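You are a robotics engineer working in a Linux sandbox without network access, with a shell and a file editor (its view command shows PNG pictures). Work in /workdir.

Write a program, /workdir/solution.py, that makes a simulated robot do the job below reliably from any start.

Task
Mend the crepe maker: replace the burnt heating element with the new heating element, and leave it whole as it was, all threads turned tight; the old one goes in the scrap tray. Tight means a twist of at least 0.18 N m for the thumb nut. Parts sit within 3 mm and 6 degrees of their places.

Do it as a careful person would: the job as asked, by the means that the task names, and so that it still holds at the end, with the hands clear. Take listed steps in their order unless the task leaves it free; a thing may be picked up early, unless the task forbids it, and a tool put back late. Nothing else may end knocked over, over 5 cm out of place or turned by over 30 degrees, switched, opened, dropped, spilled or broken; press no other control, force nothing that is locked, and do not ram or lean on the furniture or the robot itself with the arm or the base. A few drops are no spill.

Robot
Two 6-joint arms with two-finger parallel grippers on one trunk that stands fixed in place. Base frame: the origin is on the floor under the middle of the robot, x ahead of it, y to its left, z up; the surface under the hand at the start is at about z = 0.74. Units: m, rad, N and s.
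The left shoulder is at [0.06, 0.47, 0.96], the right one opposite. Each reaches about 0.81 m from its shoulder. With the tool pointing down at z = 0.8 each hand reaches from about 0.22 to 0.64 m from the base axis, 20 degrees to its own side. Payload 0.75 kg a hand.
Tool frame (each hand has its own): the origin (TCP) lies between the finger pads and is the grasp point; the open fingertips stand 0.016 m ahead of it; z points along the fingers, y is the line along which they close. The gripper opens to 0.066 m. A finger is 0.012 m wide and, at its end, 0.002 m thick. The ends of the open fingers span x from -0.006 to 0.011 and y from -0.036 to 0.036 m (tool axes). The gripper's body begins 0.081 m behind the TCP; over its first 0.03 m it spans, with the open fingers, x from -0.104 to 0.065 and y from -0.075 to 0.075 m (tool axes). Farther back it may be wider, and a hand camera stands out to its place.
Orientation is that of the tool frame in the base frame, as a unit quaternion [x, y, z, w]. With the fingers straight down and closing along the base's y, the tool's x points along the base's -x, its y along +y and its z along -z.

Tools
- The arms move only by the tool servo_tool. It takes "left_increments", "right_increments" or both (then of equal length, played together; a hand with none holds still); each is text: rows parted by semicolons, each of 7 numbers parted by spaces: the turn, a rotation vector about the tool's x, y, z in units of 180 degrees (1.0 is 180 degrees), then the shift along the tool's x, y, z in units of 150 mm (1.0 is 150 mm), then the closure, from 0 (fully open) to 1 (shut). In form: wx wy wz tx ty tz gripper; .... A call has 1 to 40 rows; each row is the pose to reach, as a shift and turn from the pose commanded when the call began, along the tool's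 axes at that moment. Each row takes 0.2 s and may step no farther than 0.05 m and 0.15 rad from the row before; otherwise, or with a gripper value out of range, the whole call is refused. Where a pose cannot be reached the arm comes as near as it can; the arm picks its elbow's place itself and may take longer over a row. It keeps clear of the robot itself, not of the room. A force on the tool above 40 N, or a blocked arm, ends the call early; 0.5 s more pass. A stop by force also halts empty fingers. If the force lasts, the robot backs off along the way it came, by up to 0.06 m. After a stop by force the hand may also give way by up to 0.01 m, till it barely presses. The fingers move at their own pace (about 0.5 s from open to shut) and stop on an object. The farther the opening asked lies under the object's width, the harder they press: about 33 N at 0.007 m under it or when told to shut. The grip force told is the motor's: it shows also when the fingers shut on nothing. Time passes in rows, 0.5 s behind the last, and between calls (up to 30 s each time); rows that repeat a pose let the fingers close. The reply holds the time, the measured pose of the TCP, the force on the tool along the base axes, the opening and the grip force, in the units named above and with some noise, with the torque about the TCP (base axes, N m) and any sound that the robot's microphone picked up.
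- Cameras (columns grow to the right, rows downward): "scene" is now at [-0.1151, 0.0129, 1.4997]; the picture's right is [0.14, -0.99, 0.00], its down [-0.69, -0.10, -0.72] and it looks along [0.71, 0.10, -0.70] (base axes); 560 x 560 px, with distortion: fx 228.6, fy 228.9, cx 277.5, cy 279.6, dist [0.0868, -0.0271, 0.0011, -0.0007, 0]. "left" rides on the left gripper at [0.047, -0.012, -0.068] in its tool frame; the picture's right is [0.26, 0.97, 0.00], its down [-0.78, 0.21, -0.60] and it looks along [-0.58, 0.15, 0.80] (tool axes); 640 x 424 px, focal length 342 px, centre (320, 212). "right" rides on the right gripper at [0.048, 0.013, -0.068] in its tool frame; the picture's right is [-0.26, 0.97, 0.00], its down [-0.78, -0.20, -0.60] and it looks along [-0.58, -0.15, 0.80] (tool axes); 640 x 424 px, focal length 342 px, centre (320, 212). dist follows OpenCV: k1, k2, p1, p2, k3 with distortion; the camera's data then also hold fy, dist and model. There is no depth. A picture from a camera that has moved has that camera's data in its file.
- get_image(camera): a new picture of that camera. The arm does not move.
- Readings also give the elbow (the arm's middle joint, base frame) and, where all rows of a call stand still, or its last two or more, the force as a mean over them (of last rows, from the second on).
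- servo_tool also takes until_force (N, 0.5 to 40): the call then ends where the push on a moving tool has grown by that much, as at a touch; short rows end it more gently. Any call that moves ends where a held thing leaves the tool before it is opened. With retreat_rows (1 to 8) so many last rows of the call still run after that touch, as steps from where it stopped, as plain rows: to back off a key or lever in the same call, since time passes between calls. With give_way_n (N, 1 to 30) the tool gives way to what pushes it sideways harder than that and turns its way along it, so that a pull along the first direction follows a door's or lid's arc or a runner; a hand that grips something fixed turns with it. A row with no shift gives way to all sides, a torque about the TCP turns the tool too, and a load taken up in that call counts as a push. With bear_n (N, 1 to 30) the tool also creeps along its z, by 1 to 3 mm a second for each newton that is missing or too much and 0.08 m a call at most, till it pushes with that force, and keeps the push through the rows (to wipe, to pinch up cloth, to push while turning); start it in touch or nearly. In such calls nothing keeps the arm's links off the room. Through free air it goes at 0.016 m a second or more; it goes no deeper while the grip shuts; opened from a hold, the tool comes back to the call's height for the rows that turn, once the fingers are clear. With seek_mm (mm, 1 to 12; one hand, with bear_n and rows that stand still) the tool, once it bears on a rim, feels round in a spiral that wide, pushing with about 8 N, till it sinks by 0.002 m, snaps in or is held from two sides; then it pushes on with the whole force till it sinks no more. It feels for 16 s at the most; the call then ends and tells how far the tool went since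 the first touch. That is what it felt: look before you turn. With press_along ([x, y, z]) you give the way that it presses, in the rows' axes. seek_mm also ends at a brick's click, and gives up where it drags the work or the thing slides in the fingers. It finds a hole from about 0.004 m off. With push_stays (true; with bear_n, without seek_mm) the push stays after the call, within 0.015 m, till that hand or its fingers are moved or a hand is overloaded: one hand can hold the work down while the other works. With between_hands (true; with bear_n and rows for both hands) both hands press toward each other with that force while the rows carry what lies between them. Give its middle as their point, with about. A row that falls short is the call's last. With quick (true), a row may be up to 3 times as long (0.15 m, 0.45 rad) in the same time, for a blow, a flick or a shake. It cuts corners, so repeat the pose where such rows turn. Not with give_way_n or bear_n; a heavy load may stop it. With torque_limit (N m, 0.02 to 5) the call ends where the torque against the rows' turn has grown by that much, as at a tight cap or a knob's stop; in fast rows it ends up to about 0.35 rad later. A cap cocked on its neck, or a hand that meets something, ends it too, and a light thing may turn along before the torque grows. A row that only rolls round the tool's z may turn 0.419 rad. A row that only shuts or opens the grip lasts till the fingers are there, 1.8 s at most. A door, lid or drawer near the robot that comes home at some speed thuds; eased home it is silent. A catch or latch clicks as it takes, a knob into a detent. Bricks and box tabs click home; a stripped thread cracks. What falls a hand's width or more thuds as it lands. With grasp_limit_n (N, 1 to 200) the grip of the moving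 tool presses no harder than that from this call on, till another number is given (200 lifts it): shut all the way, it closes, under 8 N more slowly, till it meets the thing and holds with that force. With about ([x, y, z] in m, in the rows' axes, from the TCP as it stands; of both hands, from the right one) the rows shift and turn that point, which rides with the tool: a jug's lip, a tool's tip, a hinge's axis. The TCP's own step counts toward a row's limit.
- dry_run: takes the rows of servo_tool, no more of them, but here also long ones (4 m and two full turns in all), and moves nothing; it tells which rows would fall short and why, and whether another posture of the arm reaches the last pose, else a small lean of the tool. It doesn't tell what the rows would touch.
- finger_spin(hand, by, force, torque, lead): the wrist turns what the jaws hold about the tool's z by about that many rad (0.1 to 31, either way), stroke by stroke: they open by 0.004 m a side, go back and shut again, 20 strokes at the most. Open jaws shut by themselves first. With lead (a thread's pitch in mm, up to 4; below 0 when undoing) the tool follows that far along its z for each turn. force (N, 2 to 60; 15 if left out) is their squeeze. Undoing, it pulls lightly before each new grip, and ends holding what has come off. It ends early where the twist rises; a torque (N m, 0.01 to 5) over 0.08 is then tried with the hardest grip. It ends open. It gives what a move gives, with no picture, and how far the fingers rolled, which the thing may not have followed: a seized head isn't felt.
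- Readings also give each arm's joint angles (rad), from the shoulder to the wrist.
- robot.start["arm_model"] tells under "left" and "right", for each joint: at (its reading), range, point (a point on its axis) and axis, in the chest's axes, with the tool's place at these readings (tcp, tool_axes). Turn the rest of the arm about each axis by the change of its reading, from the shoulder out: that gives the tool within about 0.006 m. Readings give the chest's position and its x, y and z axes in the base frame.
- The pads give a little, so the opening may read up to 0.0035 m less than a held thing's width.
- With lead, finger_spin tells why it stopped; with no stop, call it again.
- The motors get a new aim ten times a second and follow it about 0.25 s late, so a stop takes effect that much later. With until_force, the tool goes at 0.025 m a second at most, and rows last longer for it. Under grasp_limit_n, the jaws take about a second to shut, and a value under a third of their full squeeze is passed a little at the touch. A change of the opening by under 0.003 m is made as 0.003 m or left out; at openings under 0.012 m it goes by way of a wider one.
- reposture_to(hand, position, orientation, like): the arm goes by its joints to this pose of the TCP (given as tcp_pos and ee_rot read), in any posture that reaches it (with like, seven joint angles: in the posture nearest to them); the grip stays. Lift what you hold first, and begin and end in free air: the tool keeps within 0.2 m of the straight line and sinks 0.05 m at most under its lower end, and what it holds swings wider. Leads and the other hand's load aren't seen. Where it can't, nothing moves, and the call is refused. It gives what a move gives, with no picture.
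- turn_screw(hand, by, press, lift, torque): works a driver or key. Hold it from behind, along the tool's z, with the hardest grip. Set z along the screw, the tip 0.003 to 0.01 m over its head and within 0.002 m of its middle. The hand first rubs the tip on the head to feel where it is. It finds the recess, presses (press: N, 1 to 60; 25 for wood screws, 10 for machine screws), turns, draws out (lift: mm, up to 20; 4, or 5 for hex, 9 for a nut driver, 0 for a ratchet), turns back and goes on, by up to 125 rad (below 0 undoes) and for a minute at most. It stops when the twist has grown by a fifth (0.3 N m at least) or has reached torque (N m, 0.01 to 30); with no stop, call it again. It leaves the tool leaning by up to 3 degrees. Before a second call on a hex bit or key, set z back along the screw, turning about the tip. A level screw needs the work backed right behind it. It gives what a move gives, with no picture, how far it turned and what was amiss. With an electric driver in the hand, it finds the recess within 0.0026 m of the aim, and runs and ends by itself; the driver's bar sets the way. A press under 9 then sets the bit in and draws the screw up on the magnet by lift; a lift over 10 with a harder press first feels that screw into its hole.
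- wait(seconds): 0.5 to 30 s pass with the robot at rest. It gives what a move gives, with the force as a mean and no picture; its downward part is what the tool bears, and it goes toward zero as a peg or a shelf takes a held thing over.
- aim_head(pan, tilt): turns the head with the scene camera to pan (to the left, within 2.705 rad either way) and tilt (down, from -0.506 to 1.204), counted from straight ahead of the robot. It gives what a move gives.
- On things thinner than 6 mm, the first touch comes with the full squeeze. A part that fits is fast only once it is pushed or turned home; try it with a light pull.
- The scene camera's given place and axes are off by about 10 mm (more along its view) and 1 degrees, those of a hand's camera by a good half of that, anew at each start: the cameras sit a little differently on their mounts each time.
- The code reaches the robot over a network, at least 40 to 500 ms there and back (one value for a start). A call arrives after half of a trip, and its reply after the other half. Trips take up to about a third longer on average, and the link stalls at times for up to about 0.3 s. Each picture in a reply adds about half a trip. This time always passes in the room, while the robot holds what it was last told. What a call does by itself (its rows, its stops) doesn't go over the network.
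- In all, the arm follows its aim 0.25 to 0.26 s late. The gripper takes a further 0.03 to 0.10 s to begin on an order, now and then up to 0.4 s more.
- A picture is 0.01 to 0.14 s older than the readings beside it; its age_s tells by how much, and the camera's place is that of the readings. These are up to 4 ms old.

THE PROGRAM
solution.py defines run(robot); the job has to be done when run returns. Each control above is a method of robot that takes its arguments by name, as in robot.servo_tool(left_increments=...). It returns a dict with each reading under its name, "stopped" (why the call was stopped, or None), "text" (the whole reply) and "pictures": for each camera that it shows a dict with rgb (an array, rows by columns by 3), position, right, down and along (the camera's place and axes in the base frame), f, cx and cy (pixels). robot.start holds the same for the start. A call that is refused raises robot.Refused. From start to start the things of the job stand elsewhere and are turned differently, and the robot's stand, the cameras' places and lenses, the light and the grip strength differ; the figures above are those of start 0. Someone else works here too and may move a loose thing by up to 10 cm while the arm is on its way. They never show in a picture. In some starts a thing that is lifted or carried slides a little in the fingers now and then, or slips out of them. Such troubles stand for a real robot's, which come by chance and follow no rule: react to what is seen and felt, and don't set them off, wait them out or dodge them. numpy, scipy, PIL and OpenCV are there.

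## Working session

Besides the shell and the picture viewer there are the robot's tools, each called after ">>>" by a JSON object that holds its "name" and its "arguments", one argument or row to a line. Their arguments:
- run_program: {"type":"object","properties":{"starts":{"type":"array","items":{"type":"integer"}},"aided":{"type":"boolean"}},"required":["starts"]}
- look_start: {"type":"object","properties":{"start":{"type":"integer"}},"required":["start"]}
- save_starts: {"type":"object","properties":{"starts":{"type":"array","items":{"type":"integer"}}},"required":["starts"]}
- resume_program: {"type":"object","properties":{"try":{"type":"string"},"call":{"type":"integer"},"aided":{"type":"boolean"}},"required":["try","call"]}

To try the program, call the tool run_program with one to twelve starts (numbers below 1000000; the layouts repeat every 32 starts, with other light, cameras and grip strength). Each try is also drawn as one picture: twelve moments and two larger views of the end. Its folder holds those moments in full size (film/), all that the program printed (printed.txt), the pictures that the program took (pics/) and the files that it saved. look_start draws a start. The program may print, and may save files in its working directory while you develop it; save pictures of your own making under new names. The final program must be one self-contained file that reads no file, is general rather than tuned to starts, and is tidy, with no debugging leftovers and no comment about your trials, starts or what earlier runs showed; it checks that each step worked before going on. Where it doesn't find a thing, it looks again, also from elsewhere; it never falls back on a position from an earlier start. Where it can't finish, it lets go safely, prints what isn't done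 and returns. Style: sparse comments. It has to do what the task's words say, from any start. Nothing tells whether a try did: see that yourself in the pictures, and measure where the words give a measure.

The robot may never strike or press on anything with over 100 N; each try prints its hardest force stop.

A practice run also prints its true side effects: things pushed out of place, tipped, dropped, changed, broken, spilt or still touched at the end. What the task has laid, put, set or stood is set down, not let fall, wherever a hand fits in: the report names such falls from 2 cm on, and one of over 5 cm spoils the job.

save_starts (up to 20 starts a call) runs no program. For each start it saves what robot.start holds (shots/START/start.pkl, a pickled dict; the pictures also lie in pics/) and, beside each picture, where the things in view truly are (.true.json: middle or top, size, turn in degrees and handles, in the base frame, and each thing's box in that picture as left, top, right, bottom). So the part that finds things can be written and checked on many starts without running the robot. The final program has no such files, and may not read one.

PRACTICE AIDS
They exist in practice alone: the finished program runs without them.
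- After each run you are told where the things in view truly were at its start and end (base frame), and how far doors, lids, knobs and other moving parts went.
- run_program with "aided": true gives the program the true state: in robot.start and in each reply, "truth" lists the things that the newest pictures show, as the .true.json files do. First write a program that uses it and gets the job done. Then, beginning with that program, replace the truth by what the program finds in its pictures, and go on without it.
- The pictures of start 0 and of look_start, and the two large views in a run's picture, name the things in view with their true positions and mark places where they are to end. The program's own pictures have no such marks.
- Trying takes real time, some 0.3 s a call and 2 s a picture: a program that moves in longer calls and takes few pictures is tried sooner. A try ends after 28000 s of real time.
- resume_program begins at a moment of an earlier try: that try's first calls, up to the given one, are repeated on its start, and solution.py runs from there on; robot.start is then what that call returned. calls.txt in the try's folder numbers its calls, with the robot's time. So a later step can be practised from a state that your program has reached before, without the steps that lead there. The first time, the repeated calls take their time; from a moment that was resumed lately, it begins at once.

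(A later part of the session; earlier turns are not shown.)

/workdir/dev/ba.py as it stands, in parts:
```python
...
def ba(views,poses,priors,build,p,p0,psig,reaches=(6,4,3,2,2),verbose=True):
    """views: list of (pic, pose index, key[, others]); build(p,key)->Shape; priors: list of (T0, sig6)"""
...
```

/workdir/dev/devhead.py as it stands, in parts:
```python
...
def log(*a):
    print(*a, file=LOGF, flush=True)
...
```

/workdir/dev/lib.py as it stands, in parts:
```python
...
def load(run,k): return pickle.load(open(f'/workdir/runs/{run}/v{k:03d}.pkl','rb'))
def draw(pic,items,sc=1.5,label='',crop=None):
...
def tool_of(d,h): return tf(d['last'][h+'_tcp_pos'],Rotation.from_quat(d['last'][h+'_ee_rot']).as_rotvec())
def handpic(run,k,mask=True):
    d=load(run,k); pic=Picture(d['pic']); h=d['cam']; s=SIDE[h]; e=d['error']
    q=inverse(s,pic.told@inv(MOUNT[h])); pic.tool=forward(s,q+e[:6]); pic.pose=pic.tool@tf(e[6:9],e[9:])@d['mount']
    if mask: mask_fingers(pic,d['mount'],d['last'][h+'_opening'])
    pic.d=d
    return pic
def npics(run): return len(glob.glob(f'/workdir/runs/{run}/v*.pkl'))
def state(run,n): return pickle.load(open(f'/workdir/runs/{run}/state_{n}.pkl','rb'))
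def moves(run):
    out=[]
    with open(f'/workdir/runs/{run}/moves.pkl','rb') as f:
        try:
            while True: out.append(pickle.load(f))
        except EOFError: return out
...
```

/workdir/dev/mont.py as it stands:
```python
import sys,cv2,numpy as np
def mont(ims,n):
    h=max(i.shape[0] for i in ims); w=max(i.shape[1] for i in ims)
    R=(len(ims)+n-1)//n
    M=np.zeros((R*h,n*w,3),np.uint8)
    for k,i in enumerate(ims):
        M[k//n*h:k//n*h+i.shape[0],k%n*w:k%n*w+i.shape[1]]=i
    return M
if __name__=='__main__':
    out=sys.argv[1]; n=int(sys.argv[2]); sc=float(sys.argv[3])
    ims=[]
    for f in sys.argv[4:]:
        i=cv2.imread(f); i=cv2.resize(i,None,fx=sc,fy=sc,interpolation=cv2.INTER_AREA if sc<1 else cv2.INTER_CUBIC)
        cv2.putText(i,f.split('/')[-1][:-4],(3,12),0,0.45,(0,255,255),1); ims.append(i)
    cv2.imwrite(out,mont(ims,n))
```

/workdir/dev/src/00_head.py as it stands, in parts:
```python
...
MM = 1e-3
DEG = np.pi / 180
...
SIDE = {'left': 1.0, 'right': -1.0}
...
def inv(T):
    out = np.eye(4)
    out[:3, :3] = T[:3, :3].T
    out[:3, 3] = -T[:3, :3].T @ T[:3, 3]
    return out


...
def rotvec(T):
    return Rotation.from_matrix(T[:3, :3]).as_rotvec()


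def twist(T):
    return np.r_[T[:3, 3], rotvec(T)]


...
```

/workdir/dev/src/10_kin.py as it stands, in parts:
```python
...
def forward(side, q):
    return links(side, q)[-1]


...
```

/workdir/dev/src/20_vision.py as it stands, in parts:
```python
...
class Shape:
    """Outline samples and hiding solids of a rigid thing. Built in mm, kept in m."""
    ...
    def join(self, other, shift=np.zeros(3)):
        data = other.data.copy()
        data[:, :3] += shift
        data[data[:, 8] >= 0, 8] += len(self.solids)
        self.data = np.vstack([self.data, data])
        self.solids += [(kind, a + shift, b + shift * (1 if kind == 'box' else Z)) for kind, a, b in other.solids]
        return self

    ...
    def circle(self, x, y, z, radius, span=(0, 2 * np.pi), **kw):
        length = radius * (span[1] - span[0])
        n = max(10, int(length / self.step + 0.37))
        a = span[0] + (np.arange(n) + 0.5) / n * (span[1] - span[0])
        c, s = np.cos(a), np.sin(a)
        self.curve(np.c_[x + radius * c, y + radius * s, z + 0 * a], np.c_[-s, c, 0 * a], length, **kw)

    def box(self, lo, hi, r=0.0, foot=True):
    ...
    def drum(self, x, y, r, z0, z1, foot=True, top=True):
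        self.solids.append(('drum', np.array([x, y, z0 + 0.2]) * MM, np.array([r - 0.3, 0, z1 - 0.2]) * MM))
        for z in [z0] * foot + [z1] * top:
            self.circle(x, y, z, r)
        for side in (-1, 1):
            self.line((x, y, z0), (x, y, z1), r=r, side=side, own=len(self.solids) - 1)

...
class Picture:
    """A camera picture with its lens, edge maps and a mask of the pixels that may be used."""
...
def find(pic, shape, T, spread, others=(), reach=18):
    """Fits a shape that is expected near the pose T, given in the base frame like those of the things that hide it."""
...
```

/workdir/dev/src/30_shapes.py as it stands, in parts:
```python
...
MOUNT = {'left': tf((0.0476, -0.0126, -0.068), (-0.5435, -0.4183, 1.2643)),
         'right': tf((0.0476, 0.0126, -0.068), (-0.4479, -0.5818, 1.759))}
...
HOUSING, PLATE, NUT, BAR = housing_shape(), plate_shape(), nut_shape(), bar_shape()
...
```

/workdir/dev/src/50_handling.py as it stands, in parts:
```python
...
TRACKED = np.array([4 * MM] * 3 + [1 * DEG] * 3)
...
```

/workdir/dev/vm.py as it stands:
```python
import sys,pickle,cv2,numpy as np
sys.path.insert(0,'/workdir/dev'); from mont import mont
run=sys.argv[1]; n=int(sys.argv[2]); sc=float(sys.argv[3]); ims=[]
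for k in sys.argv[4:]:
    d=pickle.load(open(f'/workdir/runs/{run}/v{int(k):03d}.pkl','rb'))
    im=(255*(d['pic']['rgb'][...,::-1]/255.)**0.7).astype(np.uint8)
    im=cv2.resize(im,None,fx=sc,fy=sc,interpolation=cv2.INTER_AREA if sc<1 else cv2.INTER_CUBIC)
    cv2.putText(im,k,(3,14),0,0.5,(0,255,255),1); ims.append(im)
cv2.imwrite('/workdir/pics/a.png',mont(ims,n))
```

```bash
cd /workdir/runs/014_start14; head -32 printed.txt | cut -c1-260; grep -v "pic " log.txt | sed -n '/^lift/,/^STATE e/p' | cut -c1-150 | head -90
```

```text
teach inner nut [-1.2  1.5  5.5 -0.4  0.4 -0.5]
lift 6 [0.6, 0.2, -5.0] 10.6
tap inner nut [0. 0.] depth 1.7 1.9 [-2.2  0.3  0.5  1.5] 2.1
tap inner nut [0.7 0. ] depth 2.0 1.8 [-0.6  1.   0.6  0.7] 2.5
tap inner nut [ 0.  -0.7] depth 1.3 1.4 [-1.6 -0.5 -0.2 -0.1] 2.5
tap inner nut [-1.3  0. ] depth 0.3 0.1 [-2.4  3.1  1.   0.8] 2.5
tap inner nut [0.  1.3] depth 0.0 0.2 [-0.7  4.6  1.7  1.3] 4.5
tap inner nut [2. 0.] depth 0.1 -0.0 [2.  2.7 1.  0.5] 5.3
STATE e call 273
bar True 0.0195
teach clamp bar [-0.4  1.1 -1.8  3.  -0.3  0.3]
[[0.407, 0.271, 0.801, -100.0, 0], [0.406, 0.272, 0.846, -99.0, 1]] [0.2, -0.2, -5.4]
put True
old True 0.0258
teach burnt element [-2.1  0.4  0.1  0.1  0.1  0.4]
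pull 8 [-2.3, 2.8, -5.5] [ 0.5 -0.1  0.8] [[0.407, 0.271, 0.801, -100.0, 0], [0.368, -0.388, 0.752, -85.0, 0], [0.401, 0.272, 0.82, -99.0, 0]] 
pull 12 [-2.5, -0.1, -7.6] [ 0.6 -0.1  1.7] [[0.407, 0.271, 0.801, -100.0, 0], [0.368, -0.388, 0.752, -85.0, 0], [0.401, 0.272, 0.821, -99.0, 0]] 
pull 16 [-1.5, 0.0, -8.3] [ 0.6 -0.7  2.5] [[0.407, 0.271, 0.801, -100.0, 0], [0.368, -0.388, 0.752, -85.0, 0], [0.401, 0.272, 0.821, -99.0, 0]] 
pull 20 [-1.1, 0.4, -8.8] [ 0.5 -0.6  3.5] [[0.407, 0.271, 0.801, -100.0, 0], [0.368, -0.388, 0.752, -85.0, 0], [0.401, 0.271, 0.823, -99.0, 0]] 
pull 24 [-2.9, 2.1, -11.5] [ 0.6 -0.8  5.9] [[0.407, 0.271, 0.801, -100.0, 0], [0.368, -0.388, 0.752, -85.0, 0], [0.401, 0.271, 0.825, -99.0, 0]] 
STATE f call 308
put True
STATE g call 330
old True 0.0258
tap burnt element [0. 0.] depth 1.6 1.5 [-1.4  0.1 -0.2 -0.5] 0.5
push 6 [0.2, -0.6, 3.6] [-1.4  0.4  0.6 -0.  -0.2 -0.1] [[0.368, -0.388, 0.752, -85.0, 0], [0.401, 0.272, 0.819, -100.0, 0]] 
push 12 [-0.3, 0.6, 11.2] [-1.8  0.3  0.1  0.   0.2 -0.1] [[0.368, -0.388, 0.752, -85.0, 0], [0.401, 0.272, 0.819, -100.0, 0]] 
push 18 [-1.3, 0.9, 18.4] [-1.8  0.3  0.   0.   0.2 -0. ] [[0.368, -0.388, 0.752, -85.0, 0], [0.401, 0.272, 0.818, -100.0, 0]] 
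push 24 [0.8, -0.7, 28.2] [-1.8  0.3  0.   0.   0.1 -0. ] [[0.368, -0.388, 0.752, -85.0, 0], [0.401, 0.272, 0.818, -100.0, 0]] 
STATE h call 360
bar True
tap clamp bar [0. 0.] depth 1.4 1.4 [-1.7 -0.7 -0.9 -0.4] 4.1
lift 6 [0.6, 0.2, -5.0] 10.6
#212 454.7 servo_ left=2 L[411.1 270.4 888.2] F[0.5, 0.0, -4.4] T[-0.05, -0.02, -0.05] op 26.4/33   rt1800
#213 456.1 servo_ left=2 L[410.8 269.6 875.6] F[1.0, -0.2, 1.2] T[0.06, 0.01, 0.04] op 26.4/33   rt1806
load 0.94 106 [ 2.2 -0.4 25.1] tilt 0.8
maker 0.93 465 12 [ 0.  -0.1  0.  -0.  -0.   0.1] [ 0.  -0.1  0.1 -0.1  0.   0. ]
#215 458.7 servo_ left=3 L[408.7 269.9 864.8] F[0.2, -0.8, 2.0] T[0.07, 0.05, 0.07] op 26.4/32   rt1815
aim [  0.    3.1   0.  -11.8 -21.1   0. ] [-1.  1.  1.  1. -1. -1.]
#216 460.0 servo_ left=2 L[411.9 270.  862.8] F[-1.8, 0.8, 1.4] T[0.02, 0.09, 0.07] op 26.4/33   rt1821
aim [ 0.  -1.7  0.  -2.4 -4.9  0. ] [-1.  1.  1. -1. -1. -1.]
#217 461.2 servo_ left=1 L[412.  269.9 862.7] F[-3.2, 1.3, 0.0] T[-0.01, -0.03, 0.09] op 26.4/33   rt1826
aim [ 0.  -1.9  0.  -2.6 -4.2  0. ] [-1.  1.  1. -1. -1. -1.]
#218 462.3 servo_ left=1 L[414.2 269.4 862.6] F[-0.2, 0.5, 1.7] T[-0.02, 0.09, 0.06] op 26.4/33   rt1831
aim [ 0.  -2.2  0.   1.8  6.6  0. ] [-1.  1.  1. -1. -1. -1.]
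#219 463.5 servo_ left=1 L[411.9 270.9 862.3] F[-3.8, 2.3, 0.0] T[-0.01, -0.1, -0.04] op 26.4/33   rt1837
tap gap -1.2 [-2.3  0.  12.8  0.5  0.8 -0.6]
#220 464.6 servo_ left=1 L[412.5 270.5 861.8] F[-0.1, 0.2, 2.1] T[0.07, 0.04, -0.04] op 26.4/33   rt1845
load 0.89 101 [ 1.9 -0.5 25.5] tilt 1.5
maker 0.96 446 12 [ 0.1  0.2 -0.   0.   0.  -0. ] [-0.   0.2  0.   0.1  0.  -0. ]
tap inner nut [0. 0.] depth 1.7 1.9 [-2.2  0.3  0.5  1.5] 2.1
#222 467.1 servo_ left=2 L[411.1 270.9 864.1] F[2.8, -0.1, -4.4] T[-0.07, -0.03, -0.03] op 26.4/33   rt1860
#223 468.6 servo_ left=2 L[413.3 269.4 871.1] F[4.0, -3.3, -3.4] T[0.06, 0.03, 0.01] op 26.4/33   rt1865
#224 469.9 servo_ left=2 L[413. 270. 868.] F[-1.7, -0.3, 1.5] T[0.01, 0.11, -0.05] op 26.4/33   rt1870
#225 471.1 servo_ left=1 L[413.2 269.3 866.7] F[-0.1, -0.4, 0.9] T[0.07, 0.06, 0.02] op 26.4/33   rt1874
aim [ 0.   7.2  0.   2.7 -4.4  0. ] [-1.  1.  1.  1.  1. -1.]
#226 472.2 servo_ left=1 L[413.5 269.1 865.1] F[0.0, 0.5, 1.7] T[0.01, 0.05, -0.05] op 26.4/33   rt1878
aim [ 0.   3.2  0.   2.8 -0.8  0. ] [-1.  1.  1.  1. -1. -1.]
#227 473.4 servo_ left=1 L[413.4 268.6 865. ] F[-2.6, 0.9, 0.3] T[-0.02, -0.09, -0.05] op 26.4/33   rt1883
aim [ 0.   3.   0.  -0.   0.1  0. ] [-1.  1.  1.  1. -1. -1.]
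tap gap 1.2 [-0.3  2.  15.2  1.2  1.1 -0.5]
#228 474.5 servo_ left=1 L[412.4 269.3 861.8] F[-3.7, 3.9, 2.5] T[-0.12, -0.07, 0.01] op 26.4/33   rt1887
load 0.91 103 [ 2.1 -0.5 25.4] tilt 0.9
maker 0.96 451 12 [-0.2 -0.3 -0.   0.   0.  -0. ] [-0.1  0.1  0.1  0.1 -0.   0. ]
tap inner nut [0.7 0. ] depth 2.0 1.8 [-0.6  1.   0.6  0.7] 2.5
#230 477.1 servo_ left=2 L[414.2 268.6 866.3] F[4.6, -1.9, -3.8] T[0.1, 0.0, -0.02] op 26.4/33   rt1903
#231 478.2 servo_ left=1 L[414.6 268.3 866.5] F[1.0, -0.8, 1.0] T[0.02, 0.08, -0.07] op 26.4/34   rt1908
aim [ 0.   6.8  0.  -1.6  9.7  0. ] [-1.  1.  1.  1. -1. -1.]
#232 479.4 servo_ left=1 L[411.7 269.8 866.5] F[-1.6, -0.9, 0.4] T[0.01, -0.04, 0.04] op 26.4/33   rt1912
aim [ 0.   6.9  0.  -1.9 -6.   0. ] [-1.  1.  1. -1.  1. -1.]
#233 480.5 servo_ left=1 L[413.8 269.6 866.4] F[0.4, 0.7, 1.0] T[0.01, 0.07, -0.03] op 26.4/33   rt1916
aim [0.  6.8 0.  2.6 3.3 0. ] [-1.  1.  1. -1. -1. -1.]
#234 481.7 servo_ left=1 L[412.9 269.3 866.3] F[0.9, -1.1, -1.0] T[-0.01, -0.12, -0.01] op 26.4/33   rt1920
aim [ 0.   6.4  0.  -1.4  0.   0. ] [-1.  1.  1.  1.  1. -1.]
#235 482.8 servo_ left=1 L[412.1 269.5 866.5] F[-0.4, 0.8, -0.6] T[-0.02, -0.07, 0.0] op 26.4/32   rt1923
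tap gap 2.8 [-0.7  0.7 16.8  0.8  0.5 -0.6]
#236 484.2 servo_ left=2 L[411.5 270.5 862.4] F[-0.3, 1.6, 2.5] T[-0.04, 0.06, -0.08] op 26.4/33   rt1928
load 0.94 105 [ 2.1 -0.2 25.5] tilt 0.2
maker 0.95 443 12 [ 0.  0. -0.  0. -0.  0.] [-0.   0.1  0.1  0.1 -0.   0. ]
tap inner nut [ 0.  -0.7] depth 1.3 1.4 [-1.6 -0.5 -0.2 -0.1] 2.5
#238 486.7 servo_ left=2 L[411.6 270.9 865.7] F[4.0, -1.7, -3.3] T[-0.03, 0.05, -0.08] op 26.4/33   rt1944
#239 487.8 servo_ left=1 L[412.9 269.6 870.1] F[5.4, -2.4, -3.0] T[0.06, 0.05, -0.02] op 26.4/32   rt1948
#240 489.0 servo_ left=1 L[412.8 270.1 868.2] F[-1.1, 0.2, 1.3] T[-0.01, 0.09, -0.07] op 26.4/33   rt1953
#241 490.2 servo_ left=1 L[410.9 270.9 864.5] F[-2.9, 2.1, 0.1] T[-0.04, -0.05, -0.07] op 26.4/33   rt1958
aim [  0.    1.8   0.   -7.4 -11.5   0. ] [-1.  1.  1. -1.  1. -1.]
#242 491.3 servo_ left=1 L[414.7 270.5 864.4] F[-1.8, 1.3, 1.3] T[0.02, 0.09, 0.03] op 26.4/33   rt1963
aim [0.  1.5 0.  1.5 5.9 0. ] [-1.  1.  1. -1. -1. -1.]
#243 492.5 servo_ left=1 L[414.3 270.1 864.3] F[0.0, 0.6, 1.1] T[0.0, -0.05, -0.05] op 26.4/33   rt1967
aim [ 0.   1.3  0.  -1.7  5.4  0. ] [-1.  1.  1.  1.  1. -1.]
#244 493.7 servo_ left=1 L[411.7 271.6 863.7] F[-3.4, 2.0, 0.6] T[-0.04, -0.05, -0.05] op 26.4/33   rt1972
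aim [ 0.  -0.3  0.  -1.7 -8.9  0. ] [-1.  1.  1. -1.  1. -1.]
#245 494.8 servo_ left=1 L[413.4 271.2 863.5] F[-2.9, 1.8, 1.4] T[0.02, 0.07, 0.07] op 26.4/34   rt1976
tap gap -0.2 [-2.7  1.5 13.8  0.5  0.2 -0.9]
#246 495.9 servo_ left=1 L[414.8 270.4 863.4] F[-0.9, 0.3, 2.5] T[0.04, 0.1, 0.04] op 26.4/33   rt1980
load 0.88 100 [ 2.  -0.3 25.4] tilt 1.3
maker 0.95 434 12 [ 0.1  0.2 -0.   0.   0.  -0. ] [-0.   0.1 -0.   0.1  0.1 -0. ]
tap inner nut [-1.3  0. ] depth 0.3 0.1 [-2.4  3.1  1.   0.8] 2.5
#248 498.4 servo_ left=2 L[414.9 270.2 865.8] F[5.5, -3.3, -3.0] T[-0.02, 0.08, -0.04] op 26.4/33   rt1994
#249 499.6 servo_ left=1 L[415.1 270.  867.9] F[4.0, -2.6, -3.1] T[-0.02, -0.01, 0.01] op 26.4/33   rt1998
#250 500.7 servo_ left=1 L[415.9 269.2 868.3] F[0.8, -1.0, 2.1] T[0.02, 0.03, -0.03] op 26.4/33   rt2002
#251 501.9 servo_ left=1 L[414.3 270.1 865.7] F[-2.1, 1.4, 0.2] T[0.02, -0.06, -0.03] op 26.4/33   rt2007
aim [ 0.   5.   0.   3.4 -4.1  0. ] [-1.  1.  1. -1. -1. -1.]
#252 503.0 servo_ left=1 L[414.7 269.  864.5] F[-1.5, 0.5, 0.3] T[0.03, 0.04, 0.01] op 26.4/33   rt2012
aim [ 0.   2.1  0.  -1.2  1.3  0. ] [-1.  1.  1.  1. -1. -1.]
#253 504.2 servo_ left=1 L[414.  269.5 864.4] F[-2.0, 1.5, 1.2] T[-0.06, -0.05, 0.08] op 26.4/33   rt2017
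aim [ 0.   1.8  0.  -0.7 -2.8  0. ] [-1.  1.  1. -1.  1. -1.]
#254 505.3 servo_ left=1 L[414.1 269.5 864.3] F[-1.2, 0.8, 0.5] T[0.06, 0.08, -0.01] op 26.4/33   rt2021
aim [ 0.   1.6  0.  -0.4 -2.3  0. ] [-1.  1.  1. -1. -1. -1.]
#255 506.5 servo_ left=1 L[414.1 269.5 864.3] F[-4.8, 3.0, 1.0] T[-0.03, -0.11, 0.0] op 26.4/33   rt2027
tap gap 0.6 [-1.2  2.6 14.6  1.1  0.5 -0.8]
#256 507.6 servo_ left=1 L[415.6 268.7 863.6] F[-3.0, 1.1, 4.5] T[-0.07, 0.08, 0.03] op 26.4/33   rt2032
load 0.90 102 [ 2.  -0.5 25.4] tilt 2.1
maker 0.95 450 12 [-0.1 -0.3 -0.   0.   0.   0. ] [-0.   0.   0.2  0.  -0.   0. ]
tap inner nut [0.  1.3] depth 0.0 0.2 [-0.7  4.6  1.7  1.3] 4.5
#258 510.1 servo_ left=2 L[415.6 268.6 865.5] F[5.0, -1.8, -4.1] T[-0.01, 0.06, 0.04] op 26.4/33   rt2046
#259 511.3 servo_ left=1 L[415.3 268.6 867.4] F[2.5, -1.9, -4.3] T[-0.02, -0.03, -0.01] op 26.4/33   rt2051
#260 512.4 servo_ left=1 L[416.2 268.6 867.7] F[-1.3, 0.8, -0.4] T[0.0, -0.05, 0.0] op 26.4/33   rt2055
#261 513.5 servo_ left=1 L[416.6 268.4 867.6] F[-1.2, 1.6, 1.4] T[0.06, 0.02, -0.04] op 26.4/34   rt2060
aim [ 0.   9.3  0.  15.2 11.   0. ] [-1.  1.  1. -1. -1. -1.]
#262 514.9 servo_ left=2 L[412.5 267.9 866.6] F[-1.1, 0.2, 0.7] T[-0.03, -0.1, 0.0] op 26.4/34   rt2065
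aim [ 0.   7.1  0.   0.2 -4.   0. ] [-1.  1.  1.  1.  1. -1.]
#263 516.0 servo_ left=1 L[412.8 267.6 866.2] F[-2.2, 1.6, 1.3] T[0.04, 0.08, -0.07] op 26.4/33   rt2069
```

```bash
cd /workdir/dev; grep -n "pic \|STATE" ../runs/014_start14/log.txt | sed -n '/STATE e/,/STATE h/p' | awk '{print $1,$2,$3}' | tr '\n' ';'; cat > t2.py <<'E'
from lib import *
M=[m for m in moves('014_start14') if m['arm']=='left']
for m in M:
    if 213<m['call']<270:
        print(m['call'],np.round((m['cmd'][-1]-m['aim0'])*1e3).astype(int),np.round((m['q']-m['q0'])*1e3,1),np.round((m['cmd'][-1]-m['q'])*1e3).astype(int))
E
python3 t2.py
```

```text
158:STATE e call;160:#275 pic 20;165:#278 pic 21;170:#280 pic 22;175:#282 pic 23;179:#284 pic 24;185:#288 pic 25;189:#290 pic 26;192:#292 pic 27;195:#294 pic 28;201:#298 pic 29;206:#300 pic 30;209:#302 pic 31;212:#304 pic 32;215:#306 pic 33;218:#308 pic 34;220:STATE f call;222:#310 pic 35;226:#312 pic 36;230:#314 pic 37;236:#318 pic 38;240:#320 pic 39;243:#322 pic 40;246:#324 pic 41;249:#326 pic 42;252:#328 pic 43;255:#330 pic 44;257:STATE g call;259:#332 pic 45;268:#338 pic 46;272:#340 pic 47;276:#342 pic 48;289:#348 pic 49;294:#350 pic 50;299:#352 pic 51;304:#354 pic 52;309:#356 pic 53;316:#360 pic 54;318:STATE h call;215 [ 0 24  0  0  0  0] [ 0.7 23.9  3.6  2.5 -7.6 -5. ] [ 1 13  3  1  5 -3]
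216 [  0   0   0 -15 -21   0] [ -0.4   3.7   1.8  -8.8 -18.8  -0.2] [ 1  9  2 -5  2 -3]
217 [ 0  0  0 -2 -5  0] [ 0.1  0.6 -0.5  0.  -0.1  0.1] [ 1  9  2 -7 -3 -3]
218 [ 0  0  0 -3 -4  0] [  0.8  -0.3   1.   -6.3 -12.2  -2.1] [ 0  9  1 -3  5 -1]
219 [ 0  0  0  5 11  0] [-0.2  0.8 -0.  -0.4 13.4  2.6] [ 1  8  1  2  3 -4]
220 [0 6 0 0 0 0] [-0.6  2.9 -2.7  2.3 -0.4 -1.8] [ 1 11  4  0  3 -2]
222 [  0 -35   0   0   0   0] [ 0.6 -6.6  1.6  0.3  7.   0.4] [  1 -18   2  -1  -4  -2]
223 [  0 -13   0   0   0   0] [ -0.2 -17.1  -0.3   1.8  -5.   -3.8] [  1 -13   2  -3   1   2]
224 [ 0 30  0  0  0  0] [ 0.7  7.4  0.6 -3.8 -1.6  2.7] [ 0 10  2  1  3 -1]
225 [0 5 0 0 0 0] [-0.7  3.4 -0.4  4.6 -3.5 -3. ] [ 1 12  2 -3  6  2]
226 [ 0  0  0  3 -8  0] [ 1.   3.9  0.1 -2.3 -3.8  2.3] [0 8 2 2 2 0]
227 [0 0 0 3 0 0] [ 0.2  0.5 -0.4  2.4 -0.3  1.6] [ 0  7  3  2  2 -2]
228 [ 0 12  0  0  0  0] [ 0.2  7.8 -0.  -1.   2.3  0.7] [-1 11  3  3  0 -3]
230 [  0 -35   0   0   0   0] [-1.9 -9.7 -2.3  3.  -0.4 -1.7] [  1 -14   5   0   0  -1]
231 [ 0 19  0  0  0  0] [ 0.4 -1.   1.2 -0.5 -4.1  0.6] [ 1  5  4  1  4 -2]
232 [ 0  0  0 -5 14  0] [ 1.4 -0.9  1.4 -2.8 13.9 -1.6] [ 0  6  2 -1  4  0]
233 [  0   0   0  -2 -10   0] [ -1.5  -0.4   0.7  -1.4 -10.3  -2.5] [ 1  7  2 -2  4  2]
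234 [0 0 0 6 7 0] [ 0.4  1.7 -2.1  3.1  6.2  0.6] [1 5 4 1 5 2]
235 [ 0  0  0 -4  0  0] [ 0.4 -1.4  1.5  0.3  1.9  0.3] [ 0  6  2 -4  3  2]
236 [ 0 16  0  0  0  0] [-0.1 10.3 -0.4 -3.4  0.4  1.7] [ 0 12  3  0  3  0]
238 [  0 -34   0   0   0   0] [-0.8 -8.4  0.2 -0.5  4.2 -0.6] [  1 -14   2   0  -1   0]
239 [ 0 -9  0  0  0  0] [  0.1 -11.8   1.4   2.6  -5.9   1.3] [  1 -11   1  -3   5  -1]
240 [ 0 28  0  0  0  0] [ 0.8  4.9 -0.1 -4.1 -0.3  2.9] [ 0 12  1  1  5 -4]
241 [0 6 0 0 0 0] [ 0.8  8.6  0.9 -0.5  4.6  1.1] [-1  9  0  2  0 -5]
242 [  0   0   0  -7 -15   0] [ -0.9   1.3  -1.7  -6.9 -15.1  -1.7] [ 0  8  2  1  0 -3]
243 [ 0  0  0  4 10  0] [ 0.4 -0.4  1.   2.3 -0.8 -0.8] [ 0  8  1  4 11 -2]
244 [ 0  0  0 -5  5  0] [ 0.1  1.7 -0.2 -0.2 14.7  0.1] [ 0  6  1 -1  2 -2]
245 [  0   0   0  -2 -13   0] [ 0.2  0.6 -0.4 -3.4 -7.9 -0.6] [ 0  6  2  1 -4 -2]
246 [0 8 0 0 0 0] [ 0.2  0.2  0.3 -1.1 -8.4  1.6] [-1 14  1  2  5 -3]
248 [  0 -31   0   0   0   0] [-0.3 -5.6  0.1  1.8  1.3  0.5] [  0 -11   1   0   4  -4]
249 [ 0 -8  0  0  0  0] [ 0.2 -5.3  0.1 -0.5  1.2 -1.4] [ -1 -14   1   1   2  -3]
250 [ 0 23  0  0  0  0] [  0.4  -2.8   3.1   1.  -10.5  -0. ] [-1 11 -2  0 13 -3]
251 [0 7 0 0 0 0] [ 0.3  7.2 -1.4 -0.5  8.3  0.5] [-1 10 -1  0  5 -3]
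252 [ 0  0  0  6 -4  0] [ 0.1  3.  -0.1  4.4 -5.3 -0.3] [-1  7  0  2  6 -3]
253 [ 0  0  0 -4  5  0] [ 0.6  0.2  0.2 -1.8  3.8  1.5] [-2  7 -1  0  7 -4]
254 [ 0  0  0  0 -7  0] [-0.1  0.4 -0.3 -0.  -0.1 -0.1] [-2  7  0  0  1 -4]
255 [ 0  0  0  0 -2  0] [0. 0. 0. 0. 0. 0.] [-2  7  0  0 -2 -4]
256 [ 0 10  0  0  0  0] [-0.8  2.5 -1.3  1.5 -7.4 -1.5] [-1 15  1 -2  6 -3]
258 [  0 -31   0   0   0   0] [-0.7 -5.7  0.7  1.8  0.8 -1.7] [  0 -11   0  -4   5  -1]
259 [ 0 -9  0  0  0  0] [ 1.4 -3.9 -1.2 -2.2  5.4  2.5] [ -2 -16   1  -1   0  -3]
260 [ 0 21  0  0  0  0] [-0.9 -0.4 -0.2 -0.6 -3.4 -2.4] [-1  6  2 -1  3 -1]
261 [0 5 0 0 0 0] [ 0.   0.3 -0.1 -0.3 -2.2  0.2] [-1 11  2 -1  5 -1]
262 [ 0  0  0 18 15  0] [ 0.5  0.8  2.4 13.8 11.6  1.4] [-1 10 -1  4  9 -3]
263 [ 0  0  0  0 -8  0] [-0.6  0.6  0.6  2.  -3.4 -1.7] [-1  9 -1  2  4 -1]
264 [ 0  0  0  0 -1  0] [-0.   0.8 -0.9 -0.   0.1 -0. ] [-1  9  0  2  2 -1]
265 [ 0 15  0  0  0  0] [ 1.1  9.  -4.5  0.6 -0.6  0.8] [-2 14  4  1  3 -2]
267 [  0 -72 -50   0  88   0] [ -0.2 -44.  -37.5   0.3  83.5   1.4] [ -2 -14  -8   1   8  -3]
268 [-614  -46  645   26 -552 -634] [-610.3  -70.3  632.6   51.2 -545.5 -644.9] [ -5  15   5 -24  -4   8]
```

```bash
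cd /workdir/dev; cat > t3.py <<'E'
from lib import *
for run,ks in (('014_start14',(9,10,11,12,13,14,15,16,29,48,55)),('011_start8',(8,9,10)),('011_start13',(8,9,10))):
  for k in ks:
    d=load(run,k); pic=Picture(d['pic']); h=d['cam']
    print(run,k,h,np.round(twist(inv(tool_of(d,h))@pic.told@inv(MOUNT[h]))*1e3,1), [x for x in d['pic'] if x!='rgb'] if k==9 else '')
for s in range(6):
    st=pickle.load(open(f'/workdir/shots/{s}/start.pkl','rb'))
    print([np.round(twist(inv(tool_of(dict(last=st),h))@Picture(st['pictures'][h]).told@inv(MOUNT[h]))*1e3,1) for h in SIDE])
E
python3 t3.py; python3 vm.py 014_start14 3 0.9 39 40 41 42 35 48
```

```text
014_start14 9 left [-0.6  1.4 -0.3 -2.4  1.3  5.3] ['position', 'right', 'down', 'along', 'f', 'cx', 'cy', 'age_s']
014_start14 10 left [-0.3  1.6 -0.5 -2.7  0.5 -8.8] 
014_start14 11 left [ 0.2  1.4 -0.2 -1.5  0.6  0.9] 
014_start14 12 left [ 0.3  1.5 -0.1  0.4  1.   0. ] 
014_start14 13 left [-0.2  1.3 -0.1 -2.  -0.5  0.9] 
014_start14 14 left [ 0.1  1.3 -0.3 -0.6  1.2 -0.4] 
014_start14 15 left [ 0.2  1.6  0.  -2.1  0.6  0.2] 
014_start14 16 left [ 0.1  1.5 -0.6 -0.7  1.2 -0.2] 
014_start14 29 left [-1.5 -0.9 -0.1 -1.2 -1.8 -0.3] 
014_start14 48 left [-1.5 -0.6 -0.2 -0.3 -2.9  0.7] 
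014_start14 55 left [-1.4 -0.8  0.2 -1.  -1.5  0.8] 
011_start8 8 left [ 0.7  0.3 -0.3  0.2 -1.3  3.1] 
011_start8 9 left [ 1.4  0.2  0.1 -0.1 -0.   1.6] ['position', 'right', 'down', 'along', 'f', 'cx', 'cy', 'age_s']
011_start8 10 left [ 1.2  0.4 -0.2 -2.2  1.1 11.7] 
011_start13 8 left [-2.  -0.4  0.5  1.1 -0.7  5.3] 
011_start13 9 left [-0.8 -0.1  0.5  0.2  1.9  3.7] ['position', 'right', 'down', 'along', 'f', 'cx', 'cy', 'age_s']
011_start13 10 left [-0.4 -0.1 -0.2 -2.3  1.1  2.8] 
[array([ 1. ,  1.1, -0.1, -0.4,  0.8,  0.9]), array([ 0.1, -0.2,  0.2, -0.9,  0.5, -0.1])]
[array([-0.9, -1. , -0.5,  0.9, -1.5, -1.6]), array([-0.4,  0.4, -0.2,  0.2, -1.8, -0.7])]
[array([ 0.3, -1.1, -0.1, -0.9,  1.3, -2.1]), array([-0.4,  0.2,  0.1,  0.1,  0.1, -1.1])]
[array([ 0.6, -0.5, -0.1,  0.7,  1.2, -1. ]), array([-0.6, -0. ,  0.3, -0.1,  0.1, -0.4])]
[array([-0.8, -0.9, -0.6,  1.7, -2.1,  1.1]), array([-0.4,  0.2,  0.1, -0.1, -0.7,  1. ])]
[array([-0.5, -0.7, -0. , -0.5,  1.1, -1.2]), array([-0.2,  0.4, -0. ,  0. , -0.6, -0.1])]
```

View /workdir/pics/a.png

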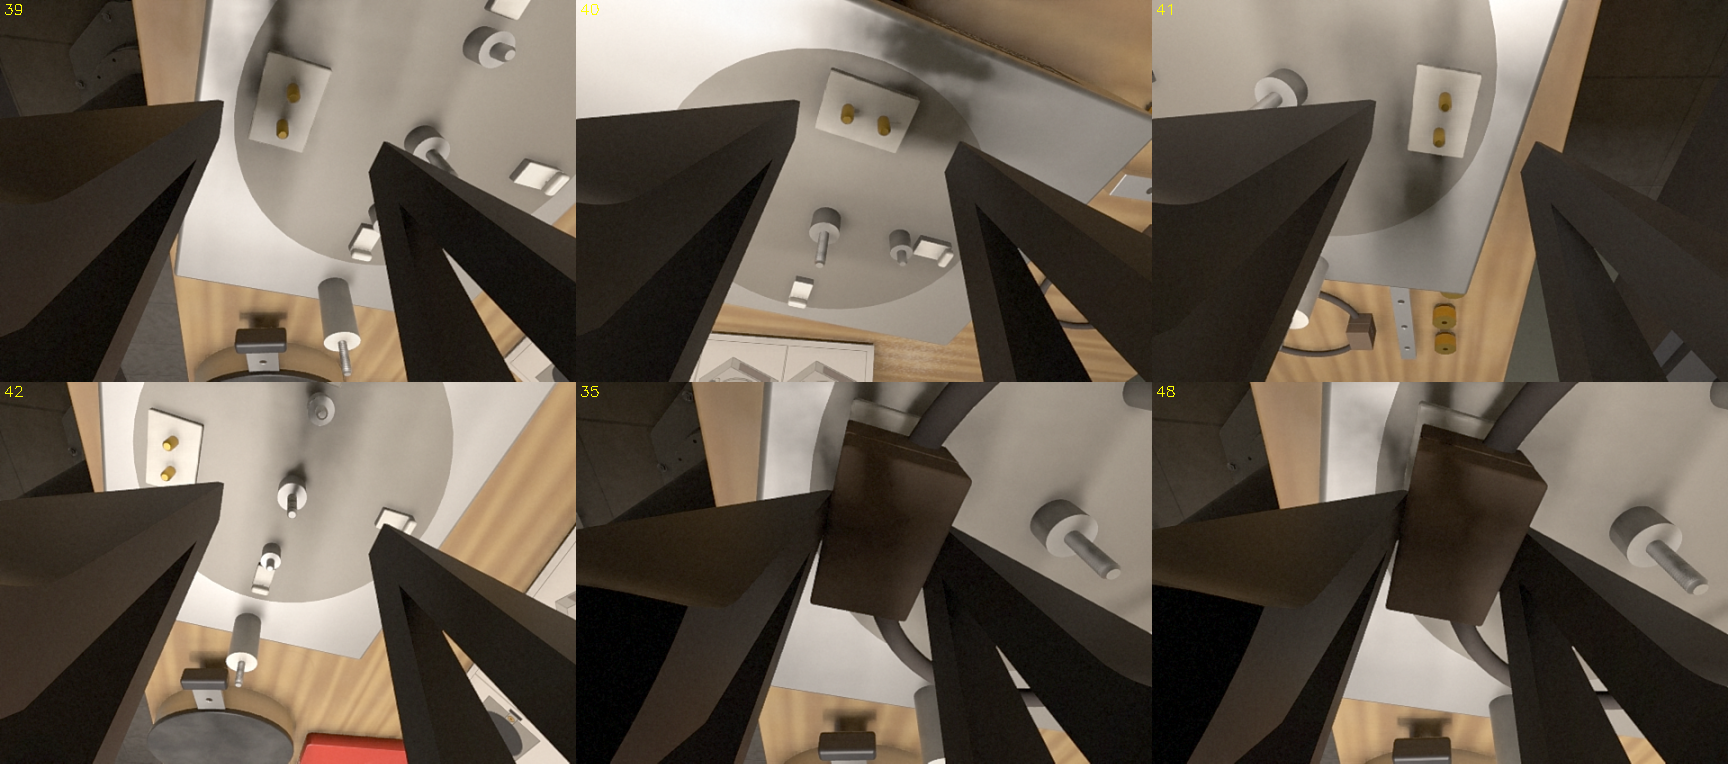

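```bash
cd /workdir/dev; cat > t3.py <<'E'
from lib import *
run='014_start14'
for k in list(range(1,npics(run),5)):
    d=load(run,k); pic=Picture(d['pic']); h=d['cam']; T=tool_of(d,h); C=pic.told@inv(MOUNT[h]); F=forward(SIDE[h],np.delete(d['last'][h+'_joint angles'],2))
    print(k,np.round(T[:3,3],2),'cam-tcp',np.round((C-T)[:3,3]*1e3,1),'fk-tcp',np.round((F-T)[:3,3]*1e3,1),np.round(rotvec(F@inv(T))*1e3,1), d['last']['chest position'])
L=pickle.load(open('/workdir/runs/006_start0/log.pkl','rb'))
print([(l.get('tool'),[k for k in l['r']]) for l in L if 'camera' in l['kw']][:1])
print({k:v for k,v in d['last'].items() if k not in('truth','text')}); print(d['pic']['position'],d['pic']['right'])
E
python3 t3.py
```

```text
1 [0.39 0.28 0.91] cam-tcp [-0.7 -1.2  0.3] fk-tcp [-0.3  0.3 -0.3] [ 2.6  2.2 -1.7] [-0.0002, -0.0, 0.9599]
6 [0.41 0.27 0.85] cam-tcp [-1.  -1.   0.5] fk-tcp [ 0.2 -0.1 -0.1] [ 0.5 -0.3 -0.5] [-0.0002, -0.0, 0.9599]
11 [0.4  0.27 0.88] cam-tcp [-0.8 -1.1  0.2] fk-tcp [ 0.3  0.1 -0.1] [ 0.1  0.1 -0.9] [-0.0002, -0.0, 0.9599]
16 [0.41 0.27 0.86] cam-tcp [-1.1 -1.1  0.6] fk-tcp [ 0.4 -0.1  0. ] [-1.2 -1.9 -0.3] [-0.0003, -0.0, 0.9599]
21 [0.41 0.27 0.83] cam-tcp [-0.9 -1.3  0.5] fk-tcp [-0.1  0.4 -0.1] [ 1.6 -0.3 -0.4] [-0.0002, -0.0, 0.9599]
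26 [0.4  0.31 0.95] cam-tcp [-0.6 -1.7  0.7] fk-tcp [-0.1 -0.2 -0.1] [ 1.3 -0.1 -2.1] [-0.0002, -0.0, 0.9599]
31 [0.33 0.28 0.83] cam-tcp [-0.9 -1.4  0.6] fk-tcp [-0.1 -0.1 -0. ] [ 1.5  0.1 -1.8] [-0.0002, -0.0, 0.9599]
36 [0.33 0.28 0.89] cam-tcp [-0.8 -1.2  0.5] fk-tcp [-0.1 -0.  -0.4] [ 0.7  1.1 -1.5] [-0.0002, -0.0, 0.9599]
41 [0.33 0.27 0.89] cam-tcp [-1.1 -1.3 -0. ] fk-tcp [ 0.3 -0.1  0.2] [-3.  -0.9 -1.8] [-0.0002, -0.0, 0.9599]
46 [0.43 0.57 0.79] cam-tcp [-0.9 -1.2  0.7] fk-tcp [-0.  -0.3  0. ] [ 2.6 -1.  -2.2] [-0.0002, -0.0, 0.9599]
51 [0.33 0.28 0.83] cam-tcp [-1.  -1.1  0.3] fk-tcp [-0.   0.1  0.1] [-0.3 -0.7 -0.8] [-0.0003, -0.0001, 0.9599]
56 [0.38 0.56 0.79] cam-tcp [-1.  -1.3  0.5] fk-tcp [-0.2  0.1 -0.4] [0.1 2.8 0.2] [-0.0002, -0.0, 0.9599]
61 [0.41 0.27 0.86] cam-tcp [-0.8 -1.3  0.4] fk-tcp [-0.1 -0.  -0. ] [-0.4 -0.6 -1.7] [-0.0002, -0.0, 0.9599]
66 [0.32 0.49 0.8 ] cam-tcp [-0.8 -0.8 -0.2] fk-tcp [-0.2  0.1 -0.1] [-1.2 -0.5 -0.7] [-0.0002, -0.0, 0.9599]
71 [0.41 0.28 0.86] cam-tcp [-1.  -1.2  0.2] fk-tcp [-0.1 -0.1 -0.3] [-0.1  0.2 -0.4] [-0.0002, -0.0, 0.9599]
76 [0.41 0.27 0.85] cam-tcp [-0.8 -1.1  0.6] fk-tcp [ 0.  -0.4  0.3] [-1.6 -0.1 -1.8] [-0.0002, -0.0, 0.9599]
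81 [0.41 0.27 0.85] cam-tcp [-1.  -1.4  0.3] fk-tcp [ 0.1 -0.2 -0.2] [-0.6  0.8 -0.8] [-0.0002, -0.0, 0.9599]
86 [0.41 0.27 0.85] cam-tcp [-0.9 -1.2  0.3] fk-tcp [-0.4 -0.  -0.7] [ 0.3  1.8 -2.1] [-0.0, -0.0001, 0.9599]
[]
{'stopped': None, 'clock': 860.1, 'left_tcp_pos': [0.4083, 0.27, 0.8517], 'left_ee_rot': [0.796, -0.604, -0.019, 0.0], 'left_force': [2.7, -3.3, 0.3], 'left_wrist_torque': [0.07, -0.01, 0.2], 'left_opening': 0.0262, 'left_grip_force': 32.8, 'left_joint angles': [0.524, 0.36, 0.0, 1.81, -0.005, 1.011, 2.368], 'left_elbow': [0.2, 0.389, 1.2201], 'right_tcp_pos': [0.3573, -0.2973, 1.0048], 'right_ee_rot': [0.016, 1.0, 0.011, -0.003], 'right_force': [0.1, 0.0, -0.2], 'right_wrist_torque': [-0.01, 0.01, -0.03], 'right_opening': 0.0658, 'right_grip_force': 0.1, 'right_joint angles': [0.513, -0.037, 0.0, 1.801, 0.023, 1.374, 0.539], 'right_elbow': [0.102, -0.446, 1.2621], "left joints allow a turn about the tool's z of": [5.411, -0.698], 'chest position': [-0.0, -0.0001, 0.9599], 'chest axes': [[1.0, 0.0, -0.0002], [0.0, 1.0, 0.0001], [0.0002, -0.0001, 1.0]], 'head pan, tilt': [-0.03, 0.892]}
[0.4343 0.2249 0.9183] [-0.8623 -0.506   0.0151]
```

```bash
cd /workdir/dev; cat > inner2.py <<'E'
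from ba import *
P=dict(px=(9,2),pr=(2.5,1),p1=(78,3),py=(-75,2),sx=(20,2),sy0=(-90,2),sy1=(-60,2),sz=(65.8,1),cr=(9.2,1),c1=(74.4,1),cs=(97.4,2),br=(7,2),b1=(74.4,2),pinr=(2.9,.5),pin1=(85.9,1),st=(122,1))
names=list(P);p0=np.array([v[0] for v in P.values()],float);psig=np.array([v[1] for v in P.values()],float)
def build(p,key=None):
    v=dict(zip(names,p));s=Shape()
    s.box((-146.6, -116.6, 0), (146.6, 116.6, 60.3), foot=False); s.circle(0, 0, 60.5, 99.8)
    for g in (-1,1):
        s.drum(130*g, 0, 11.9, 60.5, 103.4); s.drum(130*g, 0, 2.85, 103.4, v['st'], foot=False)
        s.drum(g*v['px'],v['py'],v['pr'],v['sz'],v['p1'])
        s.drum(50*g,0,v['br'],60.5,v['b1']); s.drum(50*g,0,v['pinr'],v['b1'],v['pin1'])
    s.drum(0,0,v['cr'],60.5,v['c1']); s.drum(0,0,2.85,v['c1'],v['cs'])
    s.box((-v['sx'],v['sy0'],60.5),(v['sx'],v['sy1'],v['sz']))
    return s
run='014_start14';M=state(run,'g')['rig']['anchor'];data=[]
for k in range(39,45):
    pic=handpic(run,k);data.append((pic,find(pic,HOUSING,M,TRACKED).T))
p=p0.copy();sg=np.array([1*MM]*3+[.3*DEG]*3)
poses=[T for _,T in data]
p,sd,sh=ba([(d[0],i,0) for i,d in enumerate(data)],poses,[(T,sg) for _,T in data],build,p,p0,psig,reaches=(8,8,6,6,5,4,4,3,3,2,2))
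print(' '.join(f'{n}={a:.2f}({b:.2f})' for n,a,b in zip(names,p,sd)),sh.round(2))
S=build(p)
cv2.imwrite('/workdir/pics/a.png',mont([draw(data[i][0],[(S,poses[i],(0,255,0))],1.4,'%.2f'%sh[i]) for i in (0,1)],2))
E
python3 inner2.py
```

```text
px=9.00(0.06) pr=2.84(0.04) p1=76.47(0.26) py=-75.01(0.06) sx=21.76(0.04) sy0=-89.78(0.05) sy1=-60.23(0.06) sz=65.83(0.14) cr=9.02(0.04) c1=74.64(0.15) cs=97.48(0.30) br=7.00(0.03) b1=74.61(0.15) pinr=2.88(0.06) pin1=85.30(0.29) st=122.67(0.24) [0.97 0.93 0.97 0.97 0.96 1.  ]
```

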